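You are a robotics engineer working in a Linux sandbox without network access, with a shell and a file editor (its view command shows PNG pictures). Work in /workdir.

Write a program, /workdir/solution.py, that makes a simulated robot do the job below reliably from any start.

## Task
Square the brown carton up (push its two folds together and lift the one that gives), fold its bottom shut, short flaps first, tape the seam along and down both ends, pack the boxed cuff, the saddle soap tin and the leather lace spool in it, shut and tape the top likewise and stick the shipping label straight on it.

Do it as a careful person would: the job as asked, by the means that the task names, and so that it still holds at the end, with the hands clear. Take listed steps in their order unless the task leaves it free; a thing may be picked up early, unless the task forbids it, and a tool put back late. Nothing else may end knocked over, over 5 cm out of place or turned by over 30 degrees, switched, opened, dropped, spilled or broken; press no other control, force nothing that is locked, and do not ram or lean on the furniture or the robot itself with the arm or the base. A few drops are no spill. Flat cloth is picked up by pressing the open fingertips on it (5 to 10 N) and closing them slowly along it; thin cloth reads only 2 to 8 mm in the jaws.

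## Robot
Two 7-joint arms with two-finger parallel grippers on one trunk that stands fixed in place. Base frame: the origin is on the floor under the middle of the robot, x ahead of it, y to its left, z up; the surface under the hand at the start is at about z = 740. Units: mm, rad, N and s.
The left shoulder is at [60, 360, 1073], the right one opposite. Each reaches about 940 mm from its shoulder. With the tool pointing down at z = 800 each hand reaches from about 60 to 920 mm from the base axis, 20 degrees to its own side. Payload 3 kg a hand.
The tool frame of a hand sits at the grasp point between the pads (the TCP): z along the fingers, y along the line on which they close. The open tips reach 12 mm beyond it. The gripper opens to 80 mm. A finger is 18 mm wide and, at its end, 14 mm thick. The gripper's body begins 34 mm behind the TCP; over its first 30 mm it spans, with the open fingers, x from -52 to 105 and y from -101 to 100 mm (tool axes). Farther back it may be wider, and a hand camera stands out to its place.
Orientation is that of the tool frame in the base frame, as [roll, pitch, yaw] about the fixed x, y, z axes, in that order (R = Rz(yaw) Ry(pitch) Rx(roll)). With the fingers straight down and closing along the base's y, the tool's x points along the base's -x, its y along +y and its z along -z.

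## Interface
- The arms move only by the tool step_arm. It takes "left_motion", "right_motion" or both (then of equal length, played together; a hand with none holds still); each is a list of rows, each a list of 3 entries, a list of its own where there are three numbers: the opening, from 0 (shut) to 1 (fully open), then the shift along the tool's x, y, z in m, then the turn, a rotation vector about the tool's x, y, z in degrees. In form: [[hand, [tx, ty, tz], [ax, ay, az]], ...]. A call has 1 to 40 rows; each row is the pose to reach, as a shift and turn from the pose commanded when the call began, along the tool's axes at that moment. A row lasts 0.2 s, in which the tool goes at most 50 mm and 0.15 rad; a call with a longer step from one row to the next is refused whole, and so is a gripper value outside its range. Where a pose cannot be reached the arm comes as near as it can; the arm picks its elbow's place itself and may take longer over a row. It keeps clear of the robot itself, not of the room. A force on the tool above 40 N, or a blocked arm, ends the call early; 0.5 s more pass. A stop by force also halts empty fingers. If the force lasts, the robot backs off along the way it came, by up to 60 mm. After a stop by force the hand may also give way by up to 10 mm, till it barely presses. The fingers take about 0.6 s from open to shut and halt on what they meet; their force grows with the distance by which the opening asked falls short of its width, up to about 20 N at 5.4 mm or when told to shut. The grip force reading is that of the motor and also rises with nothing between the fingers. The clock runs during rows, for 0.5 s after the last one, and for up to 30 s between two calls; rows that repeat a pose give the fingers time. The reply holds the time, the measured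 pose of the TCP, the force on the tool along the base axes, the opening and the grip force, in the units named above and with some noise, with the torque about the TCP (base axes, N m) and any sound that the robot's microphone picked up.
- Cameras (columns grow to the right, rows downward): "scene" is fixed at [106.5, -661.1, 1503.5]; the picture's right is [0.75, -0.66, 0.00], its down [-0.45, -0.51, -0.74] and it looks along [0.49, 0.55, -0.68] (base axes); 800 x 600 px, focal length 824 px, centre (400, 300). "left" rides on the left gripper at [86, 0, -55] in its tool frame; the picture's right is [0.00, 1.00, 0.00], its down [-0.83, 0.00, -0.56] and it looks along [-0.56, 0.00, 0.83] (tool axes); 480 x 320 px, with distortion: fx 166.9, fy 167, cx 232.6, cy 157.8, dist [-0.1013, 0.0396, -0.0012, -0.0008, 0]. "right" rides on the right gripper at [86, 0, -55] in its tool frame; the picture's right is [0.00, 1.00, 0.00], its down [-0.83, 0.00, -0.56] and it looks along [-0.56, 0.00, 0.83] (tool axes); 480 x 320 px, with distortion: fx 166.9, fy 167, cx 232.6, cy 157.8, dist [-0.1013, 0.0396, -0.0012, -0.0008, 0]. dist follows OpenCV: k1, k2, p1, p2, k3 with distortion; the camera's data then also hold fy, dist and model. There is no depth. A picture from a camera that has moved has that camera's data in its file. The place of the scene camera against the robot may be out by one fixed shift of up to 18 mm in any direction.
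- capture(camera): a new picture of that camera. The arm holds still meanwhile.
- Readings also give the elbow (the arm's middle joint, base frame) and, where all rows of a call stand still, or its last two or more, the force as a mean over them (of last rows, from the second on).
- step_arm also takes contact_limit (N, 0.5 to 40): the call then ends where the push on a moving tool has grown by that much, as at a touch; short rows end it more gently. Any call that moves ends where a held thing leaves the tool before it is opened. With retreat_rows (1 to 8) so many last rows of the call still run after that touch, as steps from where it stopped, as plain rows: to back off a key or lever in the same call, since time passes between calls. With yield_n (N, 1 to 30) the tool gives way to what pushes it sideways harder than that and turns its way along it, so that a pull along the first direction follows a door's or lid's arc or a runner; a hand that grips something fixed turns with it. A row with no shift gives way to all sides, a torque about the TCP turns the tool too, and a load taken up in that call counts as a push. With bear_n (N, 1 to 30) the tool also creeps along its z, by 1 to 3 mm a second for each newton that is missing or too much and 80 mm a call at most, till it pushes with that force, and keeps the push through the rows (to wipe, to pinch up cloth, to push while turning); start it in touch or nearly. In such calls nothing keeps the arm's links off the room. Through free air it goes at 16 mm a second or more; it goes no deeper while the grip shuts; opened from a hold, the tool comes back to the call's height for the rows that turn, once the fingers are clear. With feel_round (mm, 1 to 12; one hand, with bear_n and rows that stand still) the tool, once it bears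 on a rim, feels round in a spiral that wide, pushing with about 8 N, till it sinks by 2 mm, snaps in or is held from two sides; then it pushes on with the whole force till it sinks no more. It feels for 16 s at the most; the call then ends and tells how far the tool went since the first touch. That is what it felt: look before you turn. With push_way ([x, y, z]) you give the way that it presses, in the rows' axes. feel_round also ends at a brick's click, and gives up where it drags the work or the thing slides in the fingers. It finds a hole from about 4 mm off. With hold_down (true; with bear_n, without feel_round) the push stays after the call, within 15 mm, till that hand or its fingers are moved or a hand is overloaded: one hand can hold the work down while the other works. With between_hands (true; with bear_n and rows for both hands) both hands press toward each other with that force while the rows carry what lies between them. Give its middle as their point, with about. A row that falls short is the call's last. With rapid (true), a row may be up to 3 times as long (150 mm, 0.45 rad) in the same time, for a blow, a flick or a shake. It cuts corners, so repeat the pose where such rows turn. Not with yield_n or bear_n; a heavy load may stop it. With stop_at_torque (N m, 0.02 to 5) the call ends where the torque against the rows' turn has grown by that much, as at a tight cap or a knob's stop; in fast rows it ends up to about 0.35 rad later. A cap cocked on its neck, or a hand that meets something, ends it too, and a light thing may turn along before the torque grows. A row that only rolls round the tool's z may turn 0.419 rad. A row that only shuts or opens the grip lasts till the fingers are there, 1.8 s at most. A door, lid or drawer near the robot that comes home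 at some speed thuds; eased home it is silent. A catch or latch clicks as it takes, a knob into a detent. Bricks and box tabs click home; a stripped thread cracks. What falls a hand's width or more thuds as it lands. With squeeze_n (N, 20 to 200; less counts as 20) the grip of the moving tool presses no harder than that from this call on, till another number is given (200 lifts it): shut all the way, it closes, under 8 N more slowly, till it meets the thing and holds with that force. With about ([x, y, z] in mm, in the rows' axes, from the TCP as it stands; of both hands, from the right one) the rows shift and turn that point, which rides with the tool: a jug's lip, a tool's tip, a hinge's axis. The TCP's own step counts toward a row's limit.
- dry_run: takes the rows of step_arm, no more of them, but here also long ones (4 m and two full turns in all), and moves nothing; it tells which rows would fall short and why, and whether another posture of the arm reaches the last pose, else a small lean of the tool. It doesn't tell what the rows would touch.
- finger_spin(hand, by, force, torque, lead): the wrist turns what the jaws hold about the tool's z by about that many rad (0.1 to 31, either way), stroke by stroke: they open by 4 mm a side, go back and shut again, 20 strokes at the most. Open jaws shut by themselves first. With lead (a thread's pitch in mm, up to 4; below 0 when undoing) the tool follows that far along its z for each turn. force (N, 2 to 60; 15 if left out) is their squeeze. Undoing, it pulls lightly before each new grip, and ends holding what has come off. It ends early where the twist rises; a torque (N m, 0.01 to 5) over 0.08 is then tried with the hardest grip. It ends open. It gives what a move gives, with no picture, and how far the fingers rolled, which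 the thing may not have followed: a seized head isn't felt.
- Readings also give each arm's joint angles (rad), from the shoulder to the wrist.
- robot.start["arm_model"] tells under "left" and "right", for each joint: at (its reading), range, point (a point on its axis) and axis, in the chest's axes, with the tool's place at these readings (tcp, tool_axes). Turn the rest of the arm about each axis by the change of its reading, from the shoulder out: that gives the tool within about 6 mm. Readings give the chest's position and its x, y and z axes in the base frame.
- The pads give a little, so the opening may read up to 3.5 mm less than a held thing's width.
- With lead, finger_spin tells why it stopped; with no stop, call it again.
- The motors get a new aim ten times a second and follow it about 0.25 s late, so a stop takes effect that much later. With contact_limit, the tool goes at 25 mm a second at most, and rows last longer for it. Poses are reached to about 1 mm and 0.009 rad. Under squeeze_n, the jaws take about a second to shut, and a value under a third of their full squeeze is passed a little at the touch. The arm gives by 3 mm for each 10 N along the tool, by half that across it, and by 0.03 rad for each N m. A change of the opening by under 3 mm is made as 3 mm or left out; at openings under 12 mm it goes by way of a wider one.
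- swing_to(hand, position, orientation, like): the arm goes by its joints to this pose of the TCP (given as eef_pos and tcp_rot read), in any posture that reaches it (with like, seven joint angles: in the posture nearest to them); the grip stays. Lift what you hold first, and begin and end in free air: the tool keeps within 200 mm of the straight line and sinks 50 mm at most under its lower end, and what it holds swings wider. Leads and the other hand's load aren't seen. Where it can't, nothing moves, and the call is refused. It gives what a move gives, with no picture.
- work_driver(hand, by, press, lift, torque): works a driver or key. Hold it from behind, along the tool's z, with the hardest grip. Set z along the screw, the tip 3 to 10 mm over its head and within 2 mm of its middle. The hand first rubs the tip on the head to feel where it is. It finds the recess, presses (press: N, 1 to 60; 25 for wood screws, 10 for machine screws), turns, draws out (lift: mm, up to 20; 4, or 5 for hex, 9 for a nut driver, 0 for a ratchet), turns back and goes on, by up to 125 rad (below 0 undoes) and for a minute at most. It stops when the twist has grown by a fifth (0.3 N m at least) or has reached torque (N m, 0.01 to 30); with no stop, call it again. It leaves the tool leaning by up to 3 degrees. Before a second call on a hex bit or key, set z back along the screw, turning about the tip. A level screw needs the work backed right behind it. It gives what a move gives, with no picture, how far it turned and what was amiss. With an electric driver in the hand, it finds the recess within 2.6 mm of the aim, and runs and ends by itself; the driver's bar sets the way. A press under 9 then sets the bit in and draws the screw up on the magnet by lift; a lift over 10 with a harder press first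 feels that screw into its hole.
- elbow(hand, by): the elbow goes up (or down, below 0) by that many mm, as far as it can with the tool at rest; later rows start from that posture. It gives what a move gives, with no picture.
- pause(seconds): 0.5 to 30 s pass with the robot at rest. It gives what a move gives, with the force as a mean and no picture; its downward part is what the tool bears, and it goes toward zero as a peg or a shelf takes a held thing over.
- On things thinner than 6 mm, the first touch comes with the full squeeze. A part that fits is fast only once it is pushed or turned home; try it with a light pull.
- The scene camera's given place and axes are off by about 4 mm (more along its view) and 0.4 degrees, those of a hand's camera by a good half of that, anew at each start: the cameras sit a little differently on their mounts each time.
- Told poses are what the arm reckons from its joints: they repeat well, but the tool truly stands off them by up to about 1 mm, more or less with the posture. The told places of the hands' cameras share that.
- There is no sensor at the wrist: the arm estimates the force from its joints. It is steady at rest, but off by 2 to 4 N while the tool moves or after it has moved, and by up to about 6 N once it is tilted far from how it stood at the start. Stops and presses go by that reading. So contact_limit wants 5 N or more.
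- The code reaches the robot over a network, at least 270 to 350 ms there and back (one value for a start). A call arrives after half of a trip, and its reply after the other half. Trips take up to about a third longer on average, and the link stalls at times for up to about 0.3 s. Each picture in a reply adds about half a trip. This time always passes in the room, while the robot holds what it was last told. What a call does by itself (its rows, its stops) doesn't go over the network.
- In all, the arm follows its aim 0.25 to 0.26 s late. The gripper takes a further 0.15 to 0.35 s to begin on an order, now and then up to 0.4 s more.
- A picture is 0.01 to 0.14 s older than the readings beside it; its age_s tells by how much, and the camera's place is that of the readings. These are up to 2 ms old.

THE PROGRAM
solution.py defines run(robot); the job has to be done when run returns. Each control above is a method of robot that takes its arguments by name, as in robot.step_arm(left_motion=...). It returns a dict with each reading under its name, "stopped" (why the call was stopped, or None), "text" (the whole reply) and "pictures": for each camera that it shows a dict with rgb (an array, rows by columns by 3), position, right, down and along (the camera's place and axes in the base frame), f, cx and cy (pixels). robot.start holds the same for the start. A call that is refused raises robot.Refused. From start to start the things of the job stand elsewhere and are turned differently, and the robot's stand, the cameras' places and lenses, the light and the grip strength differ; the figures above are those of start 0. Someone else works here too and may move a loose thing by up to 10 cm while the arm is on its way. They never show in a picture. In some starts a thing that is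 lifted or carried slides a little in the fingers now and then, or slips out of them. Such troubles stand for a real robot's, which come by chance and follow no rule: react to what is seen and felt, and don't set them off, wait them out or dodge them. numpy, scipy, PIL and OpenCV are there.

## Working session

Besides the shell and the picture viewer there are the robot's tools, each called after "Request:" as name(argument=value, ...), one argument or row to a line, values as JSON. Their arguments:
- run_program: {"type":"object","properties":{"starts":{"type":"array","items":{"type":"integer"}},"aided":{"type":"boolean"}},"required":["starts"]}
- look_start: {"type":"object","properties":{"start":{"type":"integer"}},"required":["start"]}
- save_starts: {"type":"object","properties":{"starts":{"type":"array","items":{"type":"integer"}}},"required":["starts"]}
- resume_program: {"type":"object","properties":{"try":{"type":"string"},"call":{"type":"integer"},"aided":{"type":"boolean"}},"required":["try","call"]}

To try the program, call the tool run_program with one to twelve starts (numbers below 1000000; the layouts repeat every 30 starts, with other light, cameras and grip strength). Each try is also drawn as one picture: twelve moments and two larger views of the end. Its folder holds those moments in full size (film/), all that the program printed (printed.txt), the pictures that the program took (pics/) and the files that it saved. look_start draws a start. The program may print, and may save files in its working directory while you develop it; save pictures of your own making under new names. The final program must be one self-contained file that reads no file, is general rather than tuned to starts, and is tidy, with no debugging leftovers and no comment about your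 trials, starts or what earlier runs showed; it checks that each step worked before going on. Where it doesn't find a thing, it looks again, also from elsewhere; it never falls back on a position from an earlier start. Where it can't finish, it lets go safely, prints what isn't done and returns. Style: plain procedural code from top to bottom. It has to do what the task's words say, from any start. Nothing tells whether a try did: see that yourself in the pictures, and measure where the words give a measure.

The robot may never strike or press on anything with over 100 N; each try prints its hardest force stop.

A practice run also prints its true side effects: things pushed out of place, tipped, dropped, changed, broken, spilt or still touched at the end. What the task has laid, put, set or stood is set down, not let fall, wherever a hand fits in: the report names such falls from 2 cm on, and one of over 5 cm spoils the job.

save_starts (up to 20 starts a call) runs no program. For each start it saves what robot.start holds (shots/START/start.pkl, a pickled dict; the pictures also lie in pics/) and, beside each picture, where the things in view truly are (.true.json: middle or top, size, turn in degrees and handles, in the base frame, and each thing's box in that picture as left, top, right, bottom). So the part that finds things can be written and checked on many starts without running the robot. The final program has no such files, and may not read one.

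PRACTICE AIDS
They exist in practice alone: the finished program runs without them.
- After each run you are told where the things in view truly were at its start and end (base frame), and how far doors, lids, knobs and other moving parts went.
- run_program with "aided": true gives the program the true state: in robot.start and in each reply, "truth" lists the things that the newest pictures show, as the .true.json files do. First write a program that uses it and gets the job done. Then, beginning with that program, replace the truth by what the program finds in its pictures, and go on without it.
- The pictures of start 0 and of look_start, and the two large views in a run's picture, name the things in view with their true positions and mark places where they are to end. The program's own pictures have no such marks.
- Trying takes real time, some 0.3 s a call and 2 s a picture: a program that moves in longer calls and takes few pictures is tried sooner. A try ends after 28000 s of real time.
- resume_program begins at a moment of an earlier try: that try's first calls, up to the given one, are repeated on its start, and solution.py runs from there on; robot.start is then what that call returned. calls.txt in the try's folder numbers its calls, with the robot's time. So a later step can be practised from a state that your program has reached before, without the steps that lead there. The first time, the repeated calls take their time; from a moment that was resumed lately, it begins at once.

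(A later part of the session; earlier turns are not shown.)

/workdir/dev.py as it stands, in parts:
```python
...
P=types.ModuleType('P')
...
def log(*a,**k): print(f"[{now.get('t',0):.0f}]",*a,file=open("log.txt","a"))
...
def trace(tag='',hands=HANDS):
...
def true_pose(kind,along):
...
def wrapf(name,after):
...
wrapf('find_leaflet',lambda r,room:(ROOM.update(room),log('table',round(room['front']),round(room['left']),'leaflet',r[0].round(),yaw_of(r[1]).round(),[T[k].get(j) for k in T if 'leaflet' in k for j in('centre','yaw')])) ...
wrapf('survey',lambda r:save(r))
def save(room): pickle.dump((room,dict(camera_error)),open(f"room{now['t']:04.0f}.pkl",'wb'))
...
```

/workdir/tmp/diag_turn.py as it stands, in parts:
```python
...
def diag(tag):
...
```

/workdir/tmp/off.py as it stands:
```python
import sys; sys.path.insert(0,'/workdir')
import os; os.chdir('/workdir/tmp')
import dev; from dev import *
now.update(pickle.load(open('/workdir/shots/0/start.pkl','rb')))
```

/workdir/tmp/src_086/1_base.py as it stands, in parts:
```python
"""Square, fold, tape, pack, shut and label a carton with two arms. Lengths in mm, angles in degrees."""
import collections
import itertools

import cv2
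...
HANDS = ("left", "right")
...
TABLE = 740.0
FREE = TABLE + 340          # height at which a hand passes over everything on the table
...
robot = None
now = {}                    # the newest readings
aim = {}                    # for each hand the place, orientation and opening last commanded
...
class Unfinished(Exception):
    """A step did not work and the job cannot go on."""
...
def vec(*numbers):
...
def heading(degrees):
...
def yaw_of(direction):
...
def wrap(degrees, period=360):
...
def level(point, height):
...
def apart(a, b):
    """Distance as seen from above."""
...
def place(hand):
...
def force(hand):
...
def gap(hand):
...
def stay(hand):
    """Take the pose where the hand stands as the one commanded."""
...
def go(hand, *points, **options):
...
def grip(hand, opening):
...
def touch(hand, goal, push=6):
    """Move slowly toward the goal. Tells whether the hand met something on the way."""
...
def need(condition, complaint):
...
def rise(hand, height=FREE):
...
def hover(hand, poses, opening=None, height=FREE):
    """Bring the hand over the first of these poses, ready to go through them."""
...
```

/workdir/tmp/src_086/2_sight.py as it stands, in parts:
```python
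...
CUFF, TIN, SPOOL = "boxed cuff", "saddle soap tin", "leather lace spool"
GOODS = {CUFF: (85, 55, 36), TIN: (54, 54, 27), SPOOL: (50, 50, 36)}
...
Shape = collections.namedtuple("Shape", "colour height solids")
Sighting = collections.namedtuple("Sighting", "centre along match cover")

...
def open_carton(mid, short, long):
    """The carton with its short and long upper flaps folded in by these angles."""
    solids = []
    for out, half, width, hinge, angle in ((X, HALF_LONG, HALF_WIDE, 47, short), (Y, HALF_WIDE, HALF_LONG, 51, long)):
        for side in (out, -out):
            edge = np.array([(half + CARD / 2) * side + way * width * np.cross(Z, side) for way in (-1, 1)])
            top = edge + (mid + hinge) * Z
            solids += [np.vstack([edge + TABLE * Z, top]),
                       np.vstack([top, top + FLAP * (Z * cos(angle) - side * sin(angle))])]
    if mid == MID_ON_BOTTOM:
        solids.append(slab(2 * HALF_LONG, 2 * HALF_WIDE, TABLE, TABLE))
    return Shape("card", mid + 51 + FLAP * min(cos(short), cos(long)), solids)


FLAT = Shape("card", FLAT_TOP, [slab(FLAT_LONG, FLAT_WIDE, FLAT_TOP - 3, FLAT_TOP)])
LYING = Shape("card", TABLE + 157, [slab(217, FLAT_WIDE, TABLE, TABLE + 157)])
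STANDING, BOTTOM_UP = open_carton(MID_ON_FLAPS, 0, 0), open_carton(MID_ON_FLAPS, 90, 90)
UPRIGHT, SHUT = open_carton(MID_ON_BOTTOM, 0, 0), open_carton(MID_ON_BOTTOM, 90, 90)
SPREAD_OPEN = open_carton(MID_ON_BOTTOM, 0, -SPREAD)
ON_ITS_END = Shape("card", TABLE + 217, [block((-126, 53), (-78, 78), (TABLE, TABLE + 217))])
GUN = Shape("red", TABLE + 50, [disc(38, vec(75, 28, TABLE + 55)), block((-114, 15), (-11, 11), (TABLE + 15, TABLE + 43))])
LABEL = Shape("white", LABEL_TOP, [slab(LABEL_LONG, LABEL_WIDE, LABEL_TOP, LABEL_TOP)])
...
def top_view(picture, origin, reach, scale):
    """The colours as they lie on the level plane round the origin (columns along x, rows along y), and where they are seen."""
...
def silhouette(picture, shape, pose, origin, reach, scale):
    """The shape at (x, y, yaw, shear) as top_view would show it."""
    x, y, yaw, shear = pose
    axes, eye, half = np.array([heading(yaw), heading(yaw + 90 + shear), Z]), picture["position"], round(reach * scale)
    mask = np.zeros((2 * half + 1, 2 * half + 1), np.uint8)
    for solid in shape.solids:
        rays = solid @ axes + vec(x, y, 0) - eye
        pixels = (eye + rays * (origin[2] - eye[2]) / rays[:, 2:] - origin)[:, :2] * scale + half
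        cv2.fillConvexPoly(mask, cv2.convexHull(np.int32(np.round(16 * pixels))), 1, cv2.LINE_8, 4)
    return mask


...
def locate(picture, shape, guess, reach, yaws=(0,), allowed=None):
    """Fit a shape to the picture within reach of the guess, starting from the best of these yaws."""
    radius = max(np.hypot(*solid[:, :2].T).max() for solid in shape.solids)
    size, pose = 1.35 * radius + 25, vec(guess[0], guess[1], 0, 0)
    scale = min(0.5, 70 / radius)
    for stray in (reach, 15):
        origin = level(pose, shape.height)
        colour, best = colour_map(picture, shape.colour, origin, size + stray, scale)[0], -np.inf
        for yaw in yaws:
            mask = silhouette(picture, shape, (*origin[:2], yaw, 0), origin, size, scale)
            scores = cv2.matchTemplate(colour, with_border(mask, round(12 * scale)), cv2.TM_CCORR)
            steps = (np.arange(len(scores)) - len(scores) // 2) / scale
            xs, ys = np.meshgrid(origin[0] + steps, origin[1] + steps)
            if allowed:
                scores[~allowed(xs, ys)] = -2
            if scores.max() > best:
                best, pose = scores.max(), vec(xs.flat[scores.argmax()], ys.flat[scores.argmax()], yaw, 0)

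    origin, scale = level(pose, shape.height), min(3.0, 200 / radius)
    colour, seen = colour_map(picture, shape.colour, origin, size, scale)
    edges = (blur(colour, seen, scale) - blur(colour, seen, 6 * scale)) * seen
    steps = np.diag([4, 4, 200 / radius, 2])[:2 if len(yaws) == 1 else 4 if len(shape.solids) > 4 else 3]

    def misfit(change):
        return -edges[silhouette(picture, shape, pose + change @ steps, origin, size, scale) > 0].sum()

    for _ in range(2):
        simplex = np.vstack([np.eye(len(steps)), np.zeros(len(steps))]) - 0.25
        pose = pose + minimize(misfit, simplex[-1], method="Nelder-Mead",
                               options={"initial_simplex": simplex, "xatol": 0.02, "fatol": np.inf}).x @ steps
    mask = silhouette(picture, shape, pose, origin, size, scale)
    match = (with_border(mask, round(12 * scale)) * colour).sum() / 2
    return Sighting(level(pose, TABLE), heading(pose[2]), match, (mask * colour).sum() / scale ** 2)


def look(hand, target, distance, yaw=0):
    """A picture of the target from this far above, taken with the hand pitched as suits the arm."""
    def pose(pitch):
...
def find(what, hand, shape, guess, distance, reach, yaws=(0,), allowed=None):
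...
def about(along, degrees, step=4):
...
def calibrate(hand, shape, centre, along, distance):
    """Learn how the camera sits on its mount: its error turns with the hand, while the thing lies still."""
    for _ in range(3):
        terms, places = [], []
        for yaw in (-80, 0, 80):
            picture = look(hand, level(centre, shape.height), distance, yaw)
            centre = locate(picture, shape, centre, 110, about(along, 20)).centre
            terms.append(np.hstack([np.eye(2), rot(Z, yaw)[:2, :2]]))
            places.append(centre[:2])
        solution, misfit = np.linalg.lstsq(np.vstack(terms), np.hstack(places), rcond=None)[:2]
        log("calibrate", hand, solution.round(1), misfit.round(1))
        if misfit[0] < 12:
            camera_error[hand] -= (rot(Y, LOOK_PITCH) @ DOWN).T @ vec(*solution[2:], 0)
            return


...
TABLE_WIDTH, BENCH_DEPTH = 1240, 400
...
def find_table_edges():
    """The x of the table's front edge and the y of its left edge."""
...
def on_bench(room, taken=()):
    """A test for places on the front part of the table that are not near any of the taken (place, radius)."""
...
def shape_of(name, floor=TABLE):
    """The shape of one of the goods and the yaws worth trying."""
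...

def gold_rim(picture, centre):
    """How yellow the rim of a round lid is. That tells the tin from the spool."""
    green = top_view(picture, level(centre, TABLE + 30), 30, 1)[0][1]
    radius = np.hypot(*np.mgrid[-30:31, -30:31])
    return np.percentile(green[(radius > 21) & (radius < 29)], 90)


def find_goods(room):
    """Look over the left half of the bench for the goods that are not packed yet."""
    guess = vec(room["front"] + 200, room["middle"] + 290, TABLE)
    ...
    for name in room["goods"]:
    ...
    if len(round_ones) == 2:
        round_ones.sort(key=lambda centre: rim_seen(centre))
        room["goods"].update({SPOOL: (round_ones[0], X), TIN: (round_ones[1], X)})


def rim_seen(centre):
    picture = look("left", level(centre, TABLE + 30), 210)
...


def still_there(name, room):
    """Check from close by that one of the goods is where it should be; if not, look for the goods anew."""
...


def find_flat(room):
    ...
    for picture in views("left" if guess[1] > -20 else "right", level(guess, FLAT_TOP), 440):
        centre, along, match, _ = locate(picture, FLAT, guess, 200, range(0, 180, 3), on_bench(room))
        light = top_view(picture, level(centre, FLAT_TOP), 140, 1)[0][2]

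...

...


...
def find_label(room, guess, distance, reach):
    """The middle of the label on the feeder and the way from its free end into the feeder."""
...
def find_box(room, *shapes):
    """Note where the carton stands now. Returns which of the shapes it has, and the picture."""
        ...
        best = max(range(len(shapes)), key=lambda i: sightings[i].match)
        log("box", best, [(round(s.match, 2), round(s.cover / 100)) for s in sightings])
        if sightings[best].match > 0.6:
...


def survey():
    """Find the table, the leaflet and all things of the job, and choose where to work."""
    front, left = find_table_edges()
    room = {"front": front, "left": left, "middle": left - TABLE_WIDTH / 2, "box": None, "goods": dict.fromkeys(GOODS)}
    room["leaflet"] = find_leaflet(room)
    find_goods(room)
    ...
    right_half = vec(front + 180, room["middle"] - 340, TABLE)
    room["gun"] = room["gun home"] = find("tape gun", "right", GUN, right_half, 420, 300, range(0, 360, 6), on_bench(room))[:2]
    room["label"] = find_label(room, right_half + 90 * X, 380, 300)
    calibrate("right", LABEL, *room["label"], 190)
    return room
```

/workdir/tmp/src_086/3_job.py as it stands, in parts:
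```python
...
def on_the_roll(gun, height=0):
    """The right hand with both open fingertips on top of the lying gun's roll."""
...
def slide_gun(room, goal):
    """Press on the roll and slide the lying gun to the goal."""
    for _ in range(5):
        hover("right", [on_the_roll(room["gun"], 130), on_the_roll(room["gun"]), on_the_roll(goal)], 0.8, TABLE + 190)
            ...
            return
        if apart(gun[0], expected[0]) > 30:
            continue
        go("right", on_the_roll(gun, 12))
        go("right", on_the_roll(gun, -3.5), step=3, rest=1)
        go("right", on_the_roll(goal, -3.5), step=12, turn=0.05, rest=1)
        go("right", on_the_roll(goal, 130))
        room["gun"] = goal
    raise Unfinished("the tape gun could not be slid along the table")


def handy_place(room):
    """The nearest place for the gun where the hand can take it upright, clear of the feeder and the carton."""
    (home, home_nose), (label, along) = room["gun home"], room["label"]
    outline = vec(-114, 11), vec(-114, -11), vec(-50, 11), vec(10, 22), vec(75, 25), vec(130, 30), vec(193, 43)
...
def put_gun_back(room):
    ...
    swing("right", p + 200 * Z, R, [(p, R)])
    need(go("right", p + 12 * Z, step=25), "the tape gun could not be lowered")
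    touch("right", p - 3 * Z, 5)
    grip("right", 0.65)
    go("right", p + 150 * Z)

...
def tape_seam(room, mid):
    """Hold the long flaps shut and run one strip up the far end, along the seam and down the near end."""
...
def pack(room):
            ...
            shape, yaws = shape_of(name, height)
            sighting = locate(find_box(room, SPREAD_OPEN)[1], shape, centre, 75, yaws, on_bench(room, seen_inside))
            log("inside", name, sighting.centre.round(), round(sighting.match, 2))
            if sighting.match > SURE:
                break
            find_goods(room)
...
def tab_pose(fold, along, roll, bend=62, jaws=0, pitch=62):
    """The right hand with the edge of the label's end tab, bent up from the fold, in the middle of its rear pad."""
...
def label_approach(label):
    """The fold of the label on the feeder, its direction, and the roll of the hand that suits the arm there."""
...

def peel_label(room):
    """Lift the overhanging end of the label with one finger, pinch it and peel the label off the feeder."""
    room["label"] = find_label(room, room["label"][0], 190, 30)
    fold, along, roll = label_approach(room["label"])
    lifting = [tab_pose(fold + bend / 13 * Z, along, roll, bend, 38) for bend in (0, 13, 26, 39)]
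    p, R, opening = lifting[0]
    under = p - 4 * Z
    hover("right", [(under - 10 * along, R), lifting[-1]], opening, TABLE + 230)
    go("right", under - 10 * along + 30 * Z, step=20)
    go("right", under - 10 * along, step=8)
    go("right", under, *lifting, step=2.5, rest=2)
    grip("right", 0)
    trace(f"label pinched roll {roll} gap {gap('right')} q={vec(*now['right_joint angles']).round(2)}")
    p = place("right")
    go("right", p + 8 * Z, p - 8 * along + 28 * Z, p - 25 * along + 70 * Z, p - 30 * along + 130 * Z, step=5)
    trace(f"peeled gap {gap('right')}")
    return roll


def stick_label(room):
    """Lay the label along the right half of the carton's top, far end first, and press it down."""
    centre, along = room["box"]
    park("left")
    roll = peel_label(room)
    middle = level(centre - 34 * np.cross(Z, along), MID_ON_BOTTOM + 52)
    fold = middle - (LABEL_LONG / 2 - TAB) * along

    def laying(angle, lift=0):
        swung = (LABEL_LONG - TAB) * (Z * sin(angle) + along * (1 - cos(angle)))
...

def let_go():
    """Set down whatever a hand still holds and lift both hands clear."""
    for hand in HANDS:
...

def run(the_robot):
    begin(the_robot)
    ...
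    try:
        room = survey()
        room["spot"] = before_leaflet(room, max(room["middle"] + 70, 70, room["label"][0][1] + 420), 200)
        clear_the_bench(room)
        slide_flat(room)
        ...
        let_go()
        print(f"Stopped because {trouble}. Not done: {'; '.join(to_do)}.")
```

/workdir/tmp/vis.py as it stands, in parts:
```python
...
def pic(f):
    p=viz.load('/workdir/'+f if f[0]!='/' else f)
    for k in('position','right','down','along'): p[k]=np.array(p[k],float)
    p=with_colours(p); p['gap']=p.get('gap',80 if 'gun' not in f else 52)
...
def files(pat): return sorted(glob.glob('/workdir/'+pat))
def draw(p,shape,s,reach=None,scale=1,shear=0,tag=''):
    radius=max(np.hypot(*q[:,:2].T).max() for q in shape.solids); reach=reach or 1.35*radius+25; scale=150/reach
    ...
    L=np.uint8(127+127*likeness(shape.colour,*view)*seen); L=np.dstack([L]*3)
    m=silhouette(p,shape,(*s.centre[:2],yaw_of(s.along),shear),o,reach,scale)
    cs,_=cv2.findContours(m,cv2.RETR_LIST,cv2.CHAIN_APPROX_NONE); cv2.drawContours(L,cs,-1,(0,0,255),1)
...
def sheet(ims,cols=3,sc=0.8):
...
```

```bash
cd /workdir; python - <<'E'
s=open('src/3_job.py').read()
def rep(a,b,cnt=1):
    global s
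    assert s.count(a)==1,(s.count(a),a)
    s=s.replace(a,b)
rep('''    for _ in range(3):
        tape_seam(room, mid)
        log("sounds", " ".join(heard).count("rip"), " ".join(heard).count("snap"))
        if flaps_stand(room, mid, (90, 90), (92, 46)) and " ".join(heard).count("rip") >= RIPS:
''','''    for unheard in range(3):
        tape_seam(room, mid)
        log("sounds", " ".join(heard).count("rip"), " ".join(heard).count("snap"))
        if flaps_stand(room, mid, (90, 90), (92, 46)) and " ".join(heard).count("rip") + unheard >= RIPS:
''')
rep('''        if apart(gun[0], expected[0]) > 30:
            continue
        go("right", on_the_roll(gun, 12))
        go("right", on_the_roll(gun, -3.5), step=3, rest=1)
        go("right", on_the_roll(goal, -3.5), step=12, turn=0.05, rest=1)
        go("right", on_the_roll(goal, 130))
        room["gun"] = goal
''','''        if apart(gun[0], expected[0]) > 30:
            if goal is not room["gun home"] and apart(expected[0], room["gun home"][0]) < 15:
                room["gun home"] = gun  # someone has laid it elsewhere
            continue
        go("right", on_the_roll(gun, 12), rest=2)
        unloaded = force("right")[2]
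        go("right", on_the_roll(gun, -3.5), step=3, rest=2)
        log("roll force", round(force("right")[2] - unloaded, 1))
        if force("right")[2] > unloaded + 3:
            go("right", on_the_roll(goal, -3.5), step=12, turn=0.05, rest=1)
            room["gun"] = goal
        go("right", on_the_roll(room["gun"], 130))
''')
rep('''    """Press on the roll and slide the lying gun to the goal."""
    for _ in range(5):''','''    """Press on the roll and slide the lying gun to the goal."""
    for _ in range(7):''')
old=s[s.index('def peel_label(room):'):s.index('def stick_label')]
new='''def peel_label(room):
    """Lift the overhanging end of the label with one finger, pinch it and peel the label off the feeder."""
    for _ in range(5):
        expected = room["label"][0]
        room["label"] = find_label(room, expected, 190, 110)
        if apart(room["label"][0], expected) > 20:
            continue
        fold, along, roll = label_approach(room["label"])
        lifting = [tab_pose(fold + bend / 13 * Z, along, roll, bend, 38) for bend in (0, 13, 26, 39)]
        p, R, opening = lifting[0]
        under, before = p - 4 * Z, p - 4 * Z - 10 * along
        hover("right", [(before, R), lifting[-1]], opening, TABLE + 230)
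        go("right", before + 30 * Z, step=20)
        if go("right", before, step=8) and go("right", under, *lifting, step=2.5, rest=2):
            grip("right", 0)
            trace(f"label pinched roll {roll} gap {gap('right')} q={vec(*now['right_joint angles']).round(2)}")
            if 0.15 < gap("right") < 2:
                p = place("right")
                go("right", p + 8 * Z, p - 8 * along + 28 * Z, p - 25 * along + 70 * Z, p - 30 * along + 130 * Z, step=5)
                trace(f"peeled gap {gap('right')}")
                if gap("right") > 0.15:
                    return roll
            grip("right", opening)
        go("right", place("right") - 30 * along, step=5)
    raise Unfinished("the label could not be peeled off")


'''
s=s.replace(old,new)
old=s[s.index('def let_go():'):s.index('def run(')]
new='''def let_go(room):
    """Set down whatever a hand still holds and lift both hands clear."""
    for hand in HANDS:
        stay(hand)
        if aim[hand][2] == 0 and gap(hand) > 10:
            if hand == "left":
                touch(hand, level(place(hand), TABLE + 15))
            else:
                rise(hand, FREE + 80)
                put_gun_back(room)
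        grip(hand, 1)
        rise(hand)


'''
s=s.replace(old,new)
rep('''    need(go("right", p + 12 * Z, step=25), "the tape gun could not be lowered")
    touch("right", p - 3 * Z, 5)
''','''    go("right", p + 12 * Z, step=25)
    touch("right", p - 3 * Z, 5)
''')
rep('''    try:
        room = survey()
''','''    room = {"box": None, "goods": dict.fromkeys(GOODS)}
    try:
        survey(room)
''')
rep('''        let_go()
        print(f"Stopped because {trouble}. Not done: {'; '.join(to_do)}.")''','''        print(f"Stopped because {trouble}. Not done: {'; '.join(to_do)}.")
        with contextlib.suppress(Unfinished, robot.Refused):
            let_go(room)''')
# pack: keep the first estimate unless it moved
rep('''            sighting = locate(find_box(room, SPREAD_OPEN)[1], shape, centre, 75, yaws, on_bench(room, seen_inside))
''','''            sighting = locate(find_box(room, SPREAD_OPEN)[1], shape, centre, 75, yaws, on_bench(room, seen_inside))
            if apart(room["box"][0], centre) < 10:
                room["box"] = (centre, along)  # a flap that the hand has brushed shifts the outline a little
''')
open('src/3_job.py','w').write(s)

s=open('src/1_base.py').read()
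rep('import collections\n','import collections\nimport contextlib\n')
open('src/1_base.py','w').write(s)

s=open('src/2_sight.py').read()
rep('''def survey():
    """Find the table, the leaflet and all things of the job, and choose where to work."""
    front, left = find_table_edges()
    room = {"front": front, "left": left, "middle": left - TABLE_WIDTH / 2, "box": None, "goods": dict.fromkeys(GOODS)}
''','''def survey(room):
    """Find the table, the leaflet and all things of the job."""
    front, left = find_table_edges()
    room.update(front=front, left=left, middle=left - TABLE_WIDTH / 2)
''')
rep('''    room["gun"] = room["gun home"] = find("tape gun", "right", GUN, right_half, 420, 300, range(0, 360, 6), on_bench(room))[:2]
''','''    room["gun"] = find("tape gun", "right", GUN, right_half, 420, 300, range(0, 360, 6), on_bench(room))[:2]
    room["gun home"] = room["gun"]
''')
rep('''    calibrate("right", LABEL, *room["label"], 190)
    return room
''','''    calibrate("right", LABEL, *room["label"], 190)
''')
rep('''"centre along match cover"''','''"centre along match"''')
rep('''heading(pose[2]), match, (mask * colour).sum() / scale ** 2)''','''heading(pose[2]), match)''')
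rep('''centre, along, match, _ = locate''','''centre, along, match = locate''')
rep('''[(round(s.match, 2), round(s.cover / 100)) for s in sightings]''','''[round(float(s.match), 2) for s in sightings]''')
old=s[s.index('def gold_rim('):s.index('def find_goods')]
new='''def gold_rim(guess):
    """How yellow the rim of the round lid at this place is, from close by. That tells the tin from the spool."""
    picture = look("left", level(guess, TABLE + 30), 210)
    centre = locate(picture, shape_of(SPOOL)[0], guess, 20).centre
    green = top_view(picture, level(centre, TABLE + 30), 30, 1)[0][1]
    radius = np.hypot(*np.mgrid[-30:31, -30:31])
    log("rim", centre.round(), np.percentile(green[(radius > 21) & (radius < 29)], 90).round(2))
    return np.percentile(green[(radius > 21) & (radius < 29)], 90)


'''
s=s.replace(old,new)
rep('''round_ones.sort(key=lambda centre: rim_seen(centre))''','''round_ones.sort(key=gold_rim)''')
s=s.replace(s[s.index('def rim_seen('):s.index('def still_there')],'')
open('src/2_sight.py','w').write(s)
s=open('dev.py').read()
rep("wrapf('survey',lambda r:save(r))","wrapf('survey',lambda r,room:save(room))")
open('dev.py','w').write(s)
E
cat > drv.py <<'E'
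import sys; sys.path.insert(0,'/workdir')
import dev; from dev import *
def run(robot): P.run(robot)
E
cp drv.py solution.py; cd tmp; python -c "
from off import *
for f in ['v41','v43','v45','v47','v48','v49','v50']: print(f)
"; cd ..; python mont.py 3 1.0 runs/084_start36/v{40,41,45,47,48,49}_find_box.png
```

```text
v41
v43
v45
v47
v48
v49
v50
```

View /workdir/tmp/a.png

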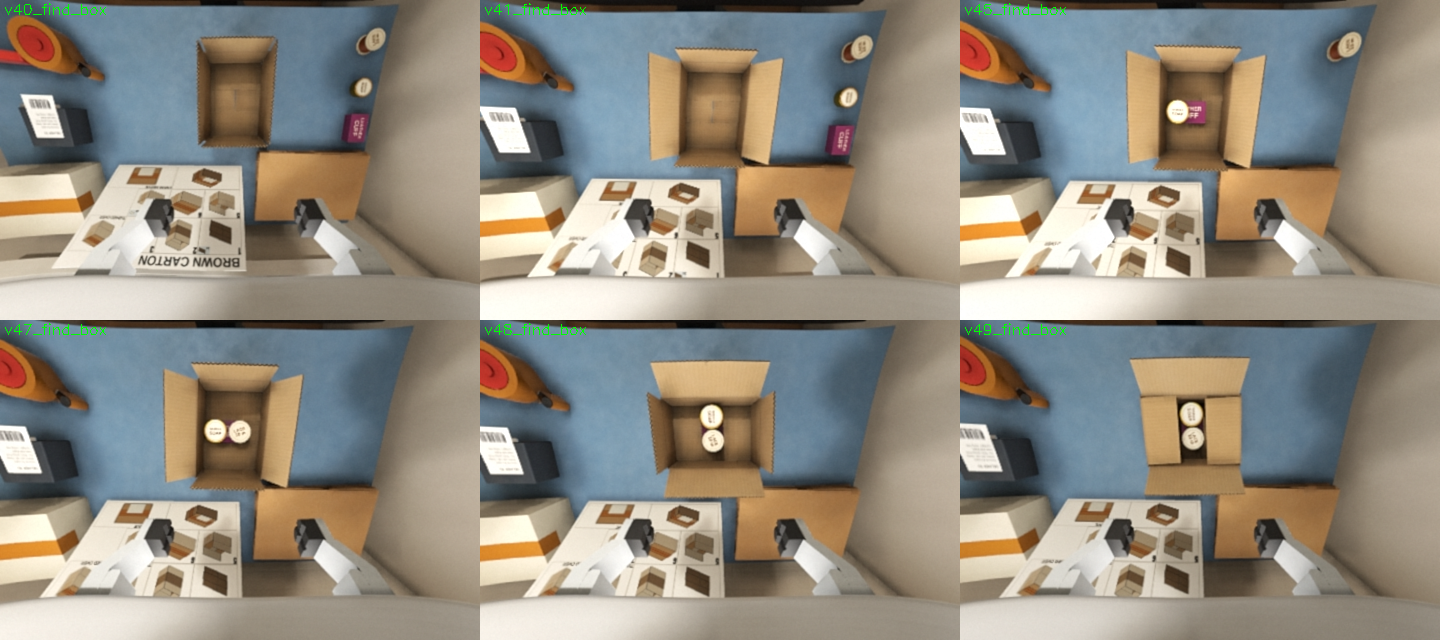

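```bash
cd /workdir; cat > tmp/t1.py <<'E'
from vis import *
import re
def tp(p,along):
    now['truth']=list(p['T'].values()); return true_pose('box',along)
cases=[('36',40,UPRIGHT,0),('36',41,SPREAD_OPEN,0),('36',43,SPREAD_OPEN,0),('36',45,SPREAD_OPEN,0),('36',47,SPREAD_OPEN,0),('36',48,SPREAD_OPEN,90),('36',49,open_carton(MID_ON_BOTTOM,92,-38),90),('36',50,open_carton(MID_ON_BOTTOM,92,-38),0),('36',25,LYING,90),('36',38,ON_ITS_END,0)]
import inspect
src=inspect.getsource(P.locate).replace("    return Sighting","    global POSE; POSE=pose\n    return Sighting")
exec(src,P.__dict__)
_cm=P.colour_map
MASK=[False]
def cm(picture,colour,origin,reach,scale):
    c,seen=_cm(picture,colour,origin,reach,scale)
    if MASK[0]:
        steps=np.arange(-round(reach*scale),round(reach*scale)+1)/scale
        eye=picture['position']; x=eye[0]+(origin[0]+steps-eye[0])*(TABLE+42-eye[2])/(origin[2]-eye[2]); y=eye[1]+(origin[1]+steps-eye[1])*(TABLE+42-eye[2])/(origin[2]-eye[2])
        k=1-np.float32((x[None,:]>214+385)&(y[:,None]>-106+225)); return c*k,seen*k
    return c,seen
P.colour_map=cm
ims=[]
for st,i,shape,yaw in cases:
    p=pic(files(f'runs/084_start{st}/v{i}_*.png')[0]); c,ty=tp(p,heading(yaw)); out=''
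    for m in (0,1):
        MASK[0]=m
        s=P.locate(p,shape,c+vec(5,5,0),110,about(heading(yaw),28))
        out+=f" | err {(s.centre-c)[:2].round(1)} yaw {wrap(yaw_of(s.along)-(ty or 0)):.1f} shear {P.POSE[3]:.1f} m {s.match:.2f}"
        if m==0: ims.append(draw(p,shape,s,shear=P.POSE[3]))
    print(i,round(ty or 0,1),out)
sheet(ims[:6],2,1.2)
E
cd tmp; python t1.py
```

```text
40 -1.3  | err [-0.7 -2.7] yaw -0.7 shear 2.0 m 0.85 | err [-0.3  0.1] yaw 1.4 shear -1.6 m 0.85
41 -3.5  | err [-0.7 -0.4] yaw 2.2 shear -3.7 m 0.79 | err [-0.7 -0.2] yaw 2.4 shear -3.9 m 0.83
43 -3.5  | err [-1.2  0.3] yaw 2.4 shear -4.0 m 0.73 | err [-0.9 -0.2] yaw 2.9 shear -4.6 m 0.77
45 -3.5  | err [-0.2 -7.7] yaw -0.4 shear 0.4 m 0.75 | err [-0.8  3.4] yaw 0.2 shear -0.6 m 0.78
47 -3.5  | err [-1.1 -7.6] yaw -0.5 shear 0.9 m 0.76 | err [-1.1  3.5] yaw 0.3 shear 0.2 m 0.80
48 90.5  | err [-0.5  1.3] yaw -2.9 shear 7.0 m 0.76 | err [-0.4  1.2] yaw -2.8 shear 6.9 m 0.78
49 91.1  | err [-0.4  0.4] yaw -2.6 shear 6.8 m 0.77 | err [-0.3  0.5] yaw -2.7 shear 7.1 m 0.79
50 0.5  | err [0.4 0.5] yaw 2.9 shear -0.9 m 0.83 | err [-1.8  5. ] yaw -0.4 shear 0.2 m 0.85
25 89.7  | err [0.3 5.1] yaw -0.5 shear 0.0 m 0.84 | err [0.2 4.8] yaw -0.5 shear 0.0 m 0.86
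38 0  | err [ 2.4 -5.4] yaw -1.3 shear 0.0 m 0.86 | err [ 2.  -4.4] yaw -2.8 shear 0.0 m 0.88
```

View /workdir/tmp/a.png

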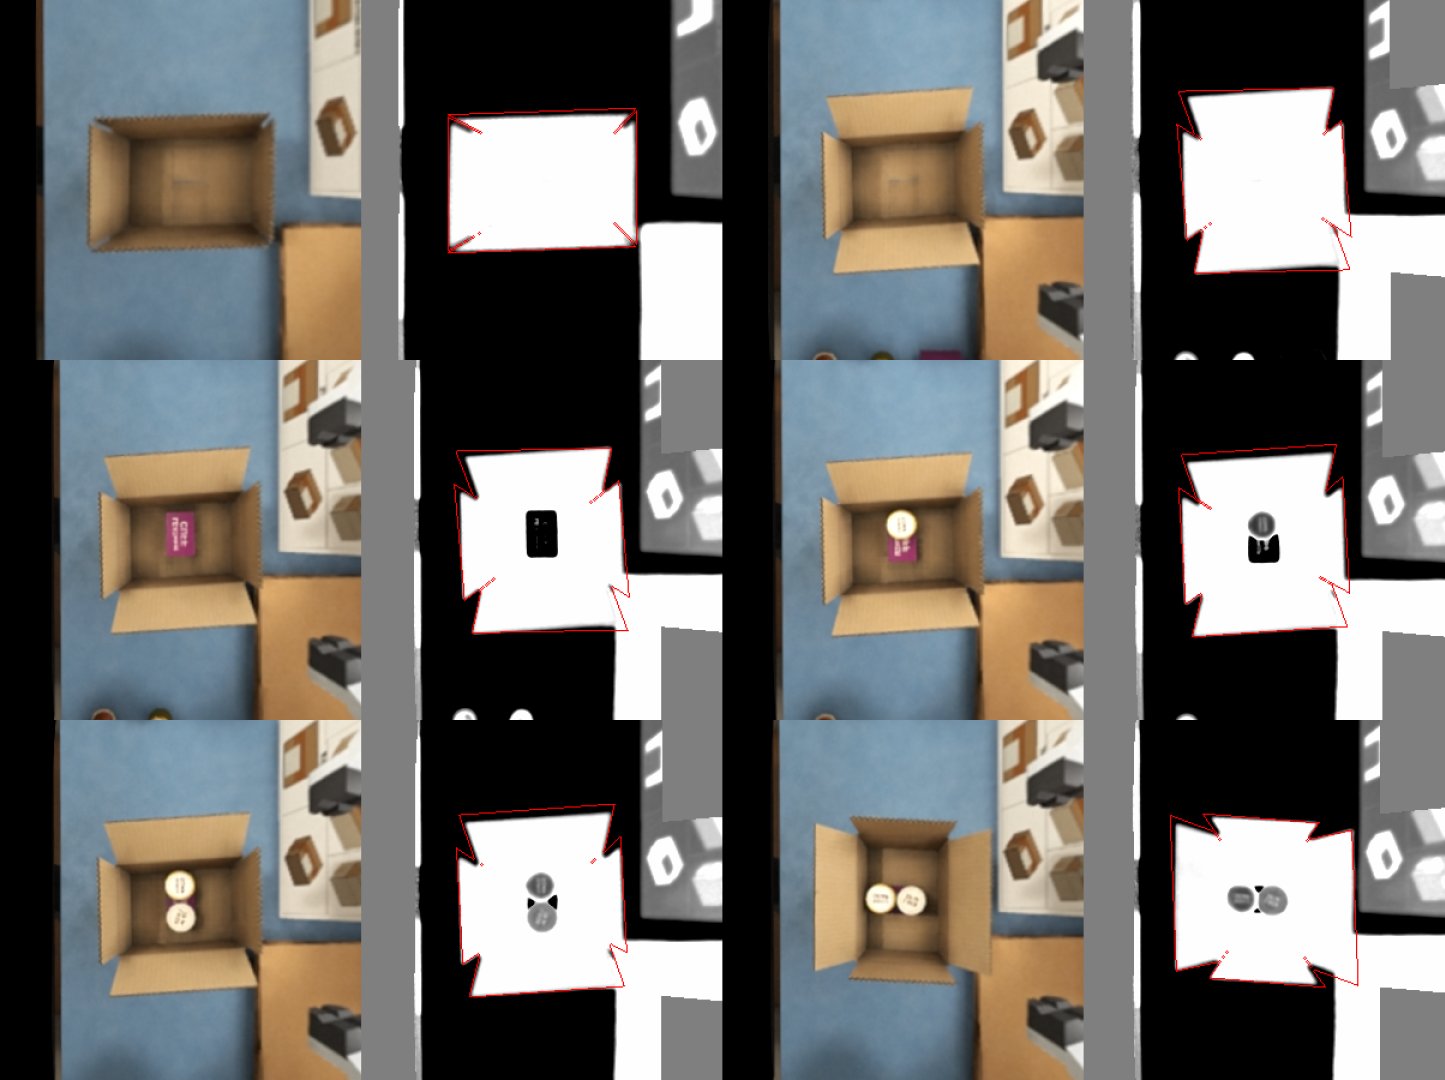

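```bash
cd /workdir; python - <<'E'
s=open('src/2_sight.py').read()
def rep(a,b):
    global s
    assert s.count(a)==1,(s.count(a),a)
    s=s.replace(a,b)
rep('''    """The shape at (x, y, yaw, shear) as top_view would show it."""
    x, y, yaw, shear = pose
    axes, eye, half = np.array([heading(yaw), heading(yaw + 90 + shear), Z]), picture["position"], round(reach * scale)
''','''    """The shape at a pose, as top_view would show it. Card gives, so the pose may also stretch and shear it."""
    x, y, yaw, longer, wider, shear = pose
    axes = np.array([(1 + longer) * heading(yaw), (1 + wider) * heading(yaw + 90 + shear), Z])
    eye, half = picture["position"], round(reach * scale)
''')
rep('''    size, pose = 1.35 * radius + 25, vec(guess[0], guess[1], 0, 0)
''','''    size, pose = 1.35 * radius + 25, guess
''')
rep('''(*origin[:2], yaw, 0), origin''','''(*origin[:2], yaw, 0, 0, 0), origin''')
rep('''ys.flat[scores.argmax()], yaw, 0)''','''ys.flat[scores.argmax()], yaw, 0, 0, 0)''')
rep('''    steps = np.diag([4, 4, 200 / radius, 2])[:2 if len(yaws) == 1 else 4 if len(shape.solids) > 4 else 3]
''','''    freedoms = 2 if len(yaws) == 1 else 3 if shape.colour != "card" else 5 if len(shape.solids) == 1 else 6
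    steps = np.diag([4, 4, 200 / radius, -0.03, -0.03, 2])[:freedoms]
''')
open('src/2_sight.py','w').write(s)
s=open('tmp/vis.py').read()
rep("shear=0,tag","rest=(0,0,0),tag"); rep("yaw_of(s.along),shear)","yaw_of(s.along),*rest)")
open('tmp/vis.py','w').write(s)
E
cat > tmp/t1.py <<'E'
from vis import *
import re
def tp(p,kind,along):
    now['truth']=list(p['T'].values()); return true_pose(kind,along)
oc=open_carton; B=MID_ON_BOTTOM; F=MID_ON_FLAPS
cases=[('36',40,UPRIGHT,0),('36',41,SPREAD_OPEN,0),('36',43,SPREAD_OPEN,0),('36',45,SPREAD_OPEN,0),('36',47,SPREAD_OPEN,0),('36',48,SPREAD_OPEN,90),('36',49,oc(B,92,-38),90),('36',50,oc(B,92,-38),0),('36',25,LYING,90),('36',38,ON_ITS_END,0),
('36',26,STANDING,90),('36',27,oc(F,92,0),90),('36',28,oc(F,92,0),0),('36',29,oc(F,92,46),0),('36',34,BOTTOM_UP,0),('36',51,oc(B,92,46),0),('36',56,SHUT,0),('36',7,FLAT,-90),('36',19,FLAT,-90),('36',24,FLAT,-90)]
import inspect
src=inspect.getsource(P.locate).replace("    return Sighting","    global POSE; POSE=pose\n    return Sighting")
exec(src,P.__dict__)
ims=[]
for st,i,shape,yaw in cases:
    p=pic(files(f'runs/084_start{st}/v{i:02d}_*.png')[0]); c,ty=tp(p,'flat' if shape is FLAT else 'box',heading(yaw)); out=''
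    for g in (vec(5,5,0),vec(-21,-14,0)):
        t=time.time(); s=P.locate(p,shape,c+g,110,about(heading(yaw+g[0]/5),28))
        out+=f" | err {(s.centre-c)[:2].round(1)} yaw {wrap(yaw_of(s.along)-(ty or 0)):.1f} {(P.POSE[3:]*[100,100,1]).round(1)} m {s.match:.2f} {time.time()-t:.1f}s"
    ims.append(draw(p,shape,s,rest=P.POSE[3:]))
    print(i,round(ty or 0,1),out)
sheet(ims[:12],3,0.9)
E
cd tmp; python t1.py
```

```text
40 -1.3  | err [-0.8 -0.4] yaw -0.3 [-2.4 -4.7  2.3] m 0.87 0.3s | err [-0.7 -0.3] yaw -0.4 [-2.4 -4.8  2.2] m 0.87 0.3s
41 -3.5  | err [-0.3 -0.2] yaw -0.3 [-2.9 -3.1  1.7] m 0.82 0.2s | err [-0.3 -0.2] yaw 0.0 [-3.  -3.1  1.2] m 0.81 0.2s
43 -3.5  | err [-1.   0.3] yaw -0.0 [-3.  -3.2  1.1] m 0.76 0.2s | err [-1.1  0.2] yaw -0.1 [-3.  -2.9  1.5] m 0.77 0.2s
45 -3.5  | err [-0.9 -2. ] yaw -0.1 [-3.  -4.8  1.6] m 0.78 0.2s | err [-1.1 -1.9] yaw -0.2 [-3.  -4.7  1.4] m 0.78 0.2s
47 -3.5  | err [-1.8 -1.8] yaw -0.4 [-2.2 -4.8  1.5] m 0.79 0.2s | err [-1.8 -1.8] yaw -0.4 [-2.1 -4.8  1.3] m 0.79 0.2s
48 90.5  | err [-0.8  1.3] yaw -0.5 [-2.1 -3.   3.3] m 0.78 0.3s | err [-0.9  1.4] yaw -0.5 [-2.2 -3.1  2.8] m 0.78 0.2s
49 91.1  | err [-7.8  0.5] yaw -0.6 [-2.5  3.3  2.7] m 0.74 0.2s | err [-0.6  0.6] yaw -0.4 [-3.1 -2.5  2.5] m 0.78 0.2s
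50 0.5  | err [-0.2  0.7] yaw -0.2 [-3.5 -3.4  1.4] m 0.84 0.3s | err [-0.3  0.6] yaw -0.2 [-3.3 -3.4  1.2] m 0.84 0.3s
25 89.7  | err [-0.3  2.9] yaw -0.1 [-3.6 -1.1  0. ] m 0.84 0.2s | err [-0.4  2.3] yaw 0.1 [-3.6 -0.9  0. ] m 0.84 0.2s
38 0  | err [-1.6 -4.7] yaw -1.4 [-4. -4.  0.] m 0.88 0.2s | err [-1.6 -4.8] yaw -1.5 [-3.8 -3.8  0. ] m 0.89 0.2s
26 90.0  | err [-1.3  0.5] yaw -0.0 [-2.6 -3.1  0. ] m 0.83 0.3s | err [-0.8  0.4] yaw -0.3 [-2.6 -3.   0. ] m 0.83 0.2s
27 90.5  | err [-0.8 -0.3] yaw -0.3 [-2.1 -2.3 -0.2] m 0.80 0.3s | err [-1.  -0.1] yaw -0.3 [-2.3 -2.1 -0. ] m 0.80 0.2s
28 0  | err [-1.4  0.1] yaw -0.3 [-2.4 -3.  -2.8] m 0.76 0.2s | err [-1.4  0.4] yaw -0.2 [-2.3 -2.8 -3. ] m 0.77 0.2s
29 0.3  | err [-0.1  0.1] yaw -0.3 [-4.1 -2.  -3.8] m 0.75 0.3s | err [-0.   0.4] yaw -0.3 [-4.2 -2.2 -3.8] m 0.75 0.2s
34 0.5  | err [0.4 0.3] yaw -0.2 [-0.5 -1.8 -3.1] m 0.82 0.2s | err [0.4 0.2] yaw -0.3 [-0.3 -1.8 -3.2] m 0.82 0.2s
51 -0.8  | err [-0.9  0.1] yaw -0.4 [-4.  -2.6  2.8] m 0.89 0.3s | err [-0.8  0. ] yaw -0.5 [-4.  -2.7  2.9] m 0.89 0.3s
56 -1.1  | err [0.1 0.1] yaw -0.0 [-1.  -2.   2.4] m 0.91 0.2s | err [ 0.1 -0. ] yaw -0.2 [-1.  -1.9  2.4] m 0.91 0.3s
7 -90.0  | err [ 0.  -5.9] yaw -0.2 [-0.8 -0.5  0. ] m 0.92 0.2s | err [ 0.2 -6.1] yaw -0.2 [-0.8 -0.5  0. ] m 0.92 0.2s
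19 -90.0  | err [-1.  -3.9] yaw -0.2 [-0.8 -0.4  0. ] m 0.91 0.2s | err [-0.8 -4.3] yaw -0.1 [-1.  -0.4  0. ] m 0.91 0.2s
24 -90.0  | err [-1.5 -2. ] yaw -0.1 [-2.1 -1.8  0. ] m 0.91 0.1s | err [-1.3 -2.3] yaw -0.1 [-2.4 -1.8  0. ] m 0.91 0.1s
```

```bash
cd /workdir; python - <<'E'
s=open('src/2_sight.py').read()
def rep(a,b):
    global s
    assert s.count(a)==1,(s.count(a),a)
    s=s.replace(a,b)
rep('''[(half + CARD / 2) * side + way * width * np.cross(Z, side) for way in (-1, 1)]''','''[half * side + way * (width - CARD) * np.cross(Z, side) for way in (-1, 1)]''')
rep('''        return -edges[silhouette(picture, shape, pose + change @ steps, origin, size, scale) > 0].sum()
''','''        tried = pose + change @ steps
        return edges[silhouette(picture, shape, tried, origin, size, scale) > 0].sum() * (15 * tried[3:5] @ tried[3:5] - 1)
''')
open('src/2_sight.py','w').write(s)
E
cd tmp; python t1.py
```

```text
40 -1.3  | err [-0.7 -0.4] yaw -0.3 [-0.7 -2.3  2.3] m 0.88 0.2s | err [-0.7 -0.5] yaw -0.4 [-0.7 -2.2  2.5] m 0.88 0.2s
41 -3.5  | err [-0.5 -0.2] yaw -0.1 [-1.1 -1.6  1.6] m 0.82 0.2s | err [-0.4 -0.3] yaw -0.1 [-1.1 -1.6  1.4] m 0.82 0.2s
43 -3.5  | err [-1.2  0.1] yaw -0.3 [-1.2 -1.7  1.8] m 0.76 0.2s | err [-1.   0.2] yaw -0.2 [-1.  -1.6  1.6] m 0.77 0.2s
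45 -3.5  | err [-1.  -1.9] yaw -0.4 [-1.1 -3.1  2. ] m 0.79 0.2s | err [-1.1 -2. ] yaw -0.2 [-1.1 -3.1  1.8] m 0.79 0.2s
47 -3.5  | err [-1.8 -1.8] yaw -0.4 [-0.4 -3.2  1.8] m 0.80 0.2s | err [-1.8 -1.8] yaw -0.4 [-0.5 -3.1  2. ] m 0.80 0.2s
48 90.5  | err [-0.6  1.2] yaw -0.3 [-0.5 -1.5  2.3] m 0.79 0.2s | err [-0.8  1.2] yaw -0.1 [-0.5 -1.6  2.1] m 0.79 0.2s
49 91.1  | err [-0.9  0.6] yaw -0.5 [-1.  -1.3  2.3] m 0.79 0.2s | err [-0.7  0.6] yaw -0.4 [-0.9 -1.2  2.4] m 0.79 0.2s
50 0.5  | err [-0.2  0.8] yaw -0.3 [-1.  -2.   1.6] m 0.86 0.2s | err [-0.3  0.9] yaw -0.2 [-0.8 -2.   1.5] m 0.86 0.2s
25 89.7  | err [-0.6  2.6] yaw 0.0 [-3.2 -0.9  0. ] m 0.85 0.2s | err [-0.4  2.7] yaw 0.0 [-3.2 -0.9  0. ] m 0.85 0.2s
38 0  | err [-1.3 -4.7] yaw -1.5 [-3.4 -3.4  0. ] m 0.89 0.2s | err [-1.2 -4.7] yaw -1.6 [-3.4 -3.5  0. ] m 0.89 0.2s
26 90.0  | err [-0.8  0.1] yaw 0.1 [-0.9 -0.8 -0.3] m 0.82 0.2s | err [-0.9  0.3] yaw -0.0 [-0.8 -0.7  0.2] m 0.83 0.2s
27 90.5  | err [-1. -0.] yaw -0.3 [-0.4  0.  -0.3] m 0.82 0.2s | err [-0.8 -0.3] yaw -0.5 [-0.5 -0.2  0.1] m 0.82 0.2s
28 0  | err [-1.2  0.3] yaw -0.2 [-0.3 -0.7 -2.6] m 0.78 0.2s | err [-1.2  0.3] yaw -0.3 [-0.4 -0.7 -2.6] m 0.78 0.2s
29 0.3  | err [-0.3  0.2] yaw -0.4 [-1.   0.1 -3.7] m 0.78 0.2s | err [-0.3  0.1] yaw -0.3 [-1.   0.2 -4.1] m 0.79 0.2s
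34 0.5  | err [0.3 0.3] yaw -0.1 [ 1.   0.4 -3. ] m 0.84 0.2s | err [0.2 0.2] yaw -0.3 [ 1.   0.4 -2.9] m 0.84 0.2s
51 -0.8  | err [-0.9  0.1] yaw -0.5 [-1.  -0.2  3. ] m 0.91 0.2s | err [-0.9  0. ] yaw -0.5 [-1.  -0.2  3.2] m 0.91 0.2s
56 -1.1  | err [ 0.3 -0. ] yaw -0.1 [0.6 0.4 2.4] m 0.91 0.2s | err [-0. -0.] yaw -0.2 [0.7 0.3 2.6] m 0.91 0.2s
7 -90.0  | err [ 0.1 -6.6] yaw -0.1 [-0.9 -0.4  0. ] m 0.91 0.1s | err [ 0.2 -6.2] yaw -0.1 [-0.8 -0.4  0. ] m 0.91 0.1s
19 -90.0  | err [-1. -4.] yaw -0.1 [-0.9 -0.4  0. ] m 0.91 0.1s | err [-0.8 -4.4] yaw -0.1 [-0.7 -0.4  0. ] m 0.92 0.2s
24 -90.0  | err [-1.6 -1.9] yaw -0.2 [-2.  -1.8  0. ] m 0.92 0.1s | err [-1.3 -1.9] yaw -0.2 [-2.  -1.8  0. ] m 0.92 0.1s
```

```bash
cd /workdir; cat > summ.py <<'E'
import sys,glob,re,os
for d in sorted(glob.glob(f'/workdir/runs/{sys.argv[1]}_start*'),key=lambda d:int(d.split('start')[-1])):
    if not os.path.exists(d+'/log.txt'): continue
    L=open(d+'/log.txt').read().split('\n'); n=int(d.split('start')[-1])
    out=[]
    for l in L:
        if re.search(r'sounds|label on box|label pinched|NOT THERE|##|lost at|thud|crack|tear',l): out.append(re.sub(r' q=.*g=\S+|: L e=.*g=\S+| [a-z]{2,3}=-?\d+','',l)[:70])
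    walls=[int(l.split('wall')[-1]) for l in L if 'cramped' in l]
    rf=[float(l.split()[-1]) for l in L if 'roll force' in l]
    cnt=lambda k:sum(k in l for l in L)
    print(n,f'(L{n%30})',L[0][L[0].find('table'):][:36],f"wall{min(walls) if walls else '-'} roll{min(rf) if rf else '-'} box{cnt('see box')} gun{cnt('see gun')} flat{cnt('see flat')} cal{cnt('calibrate')}",'|',' ; '.join(out))
E
```

```text
(no output)
```

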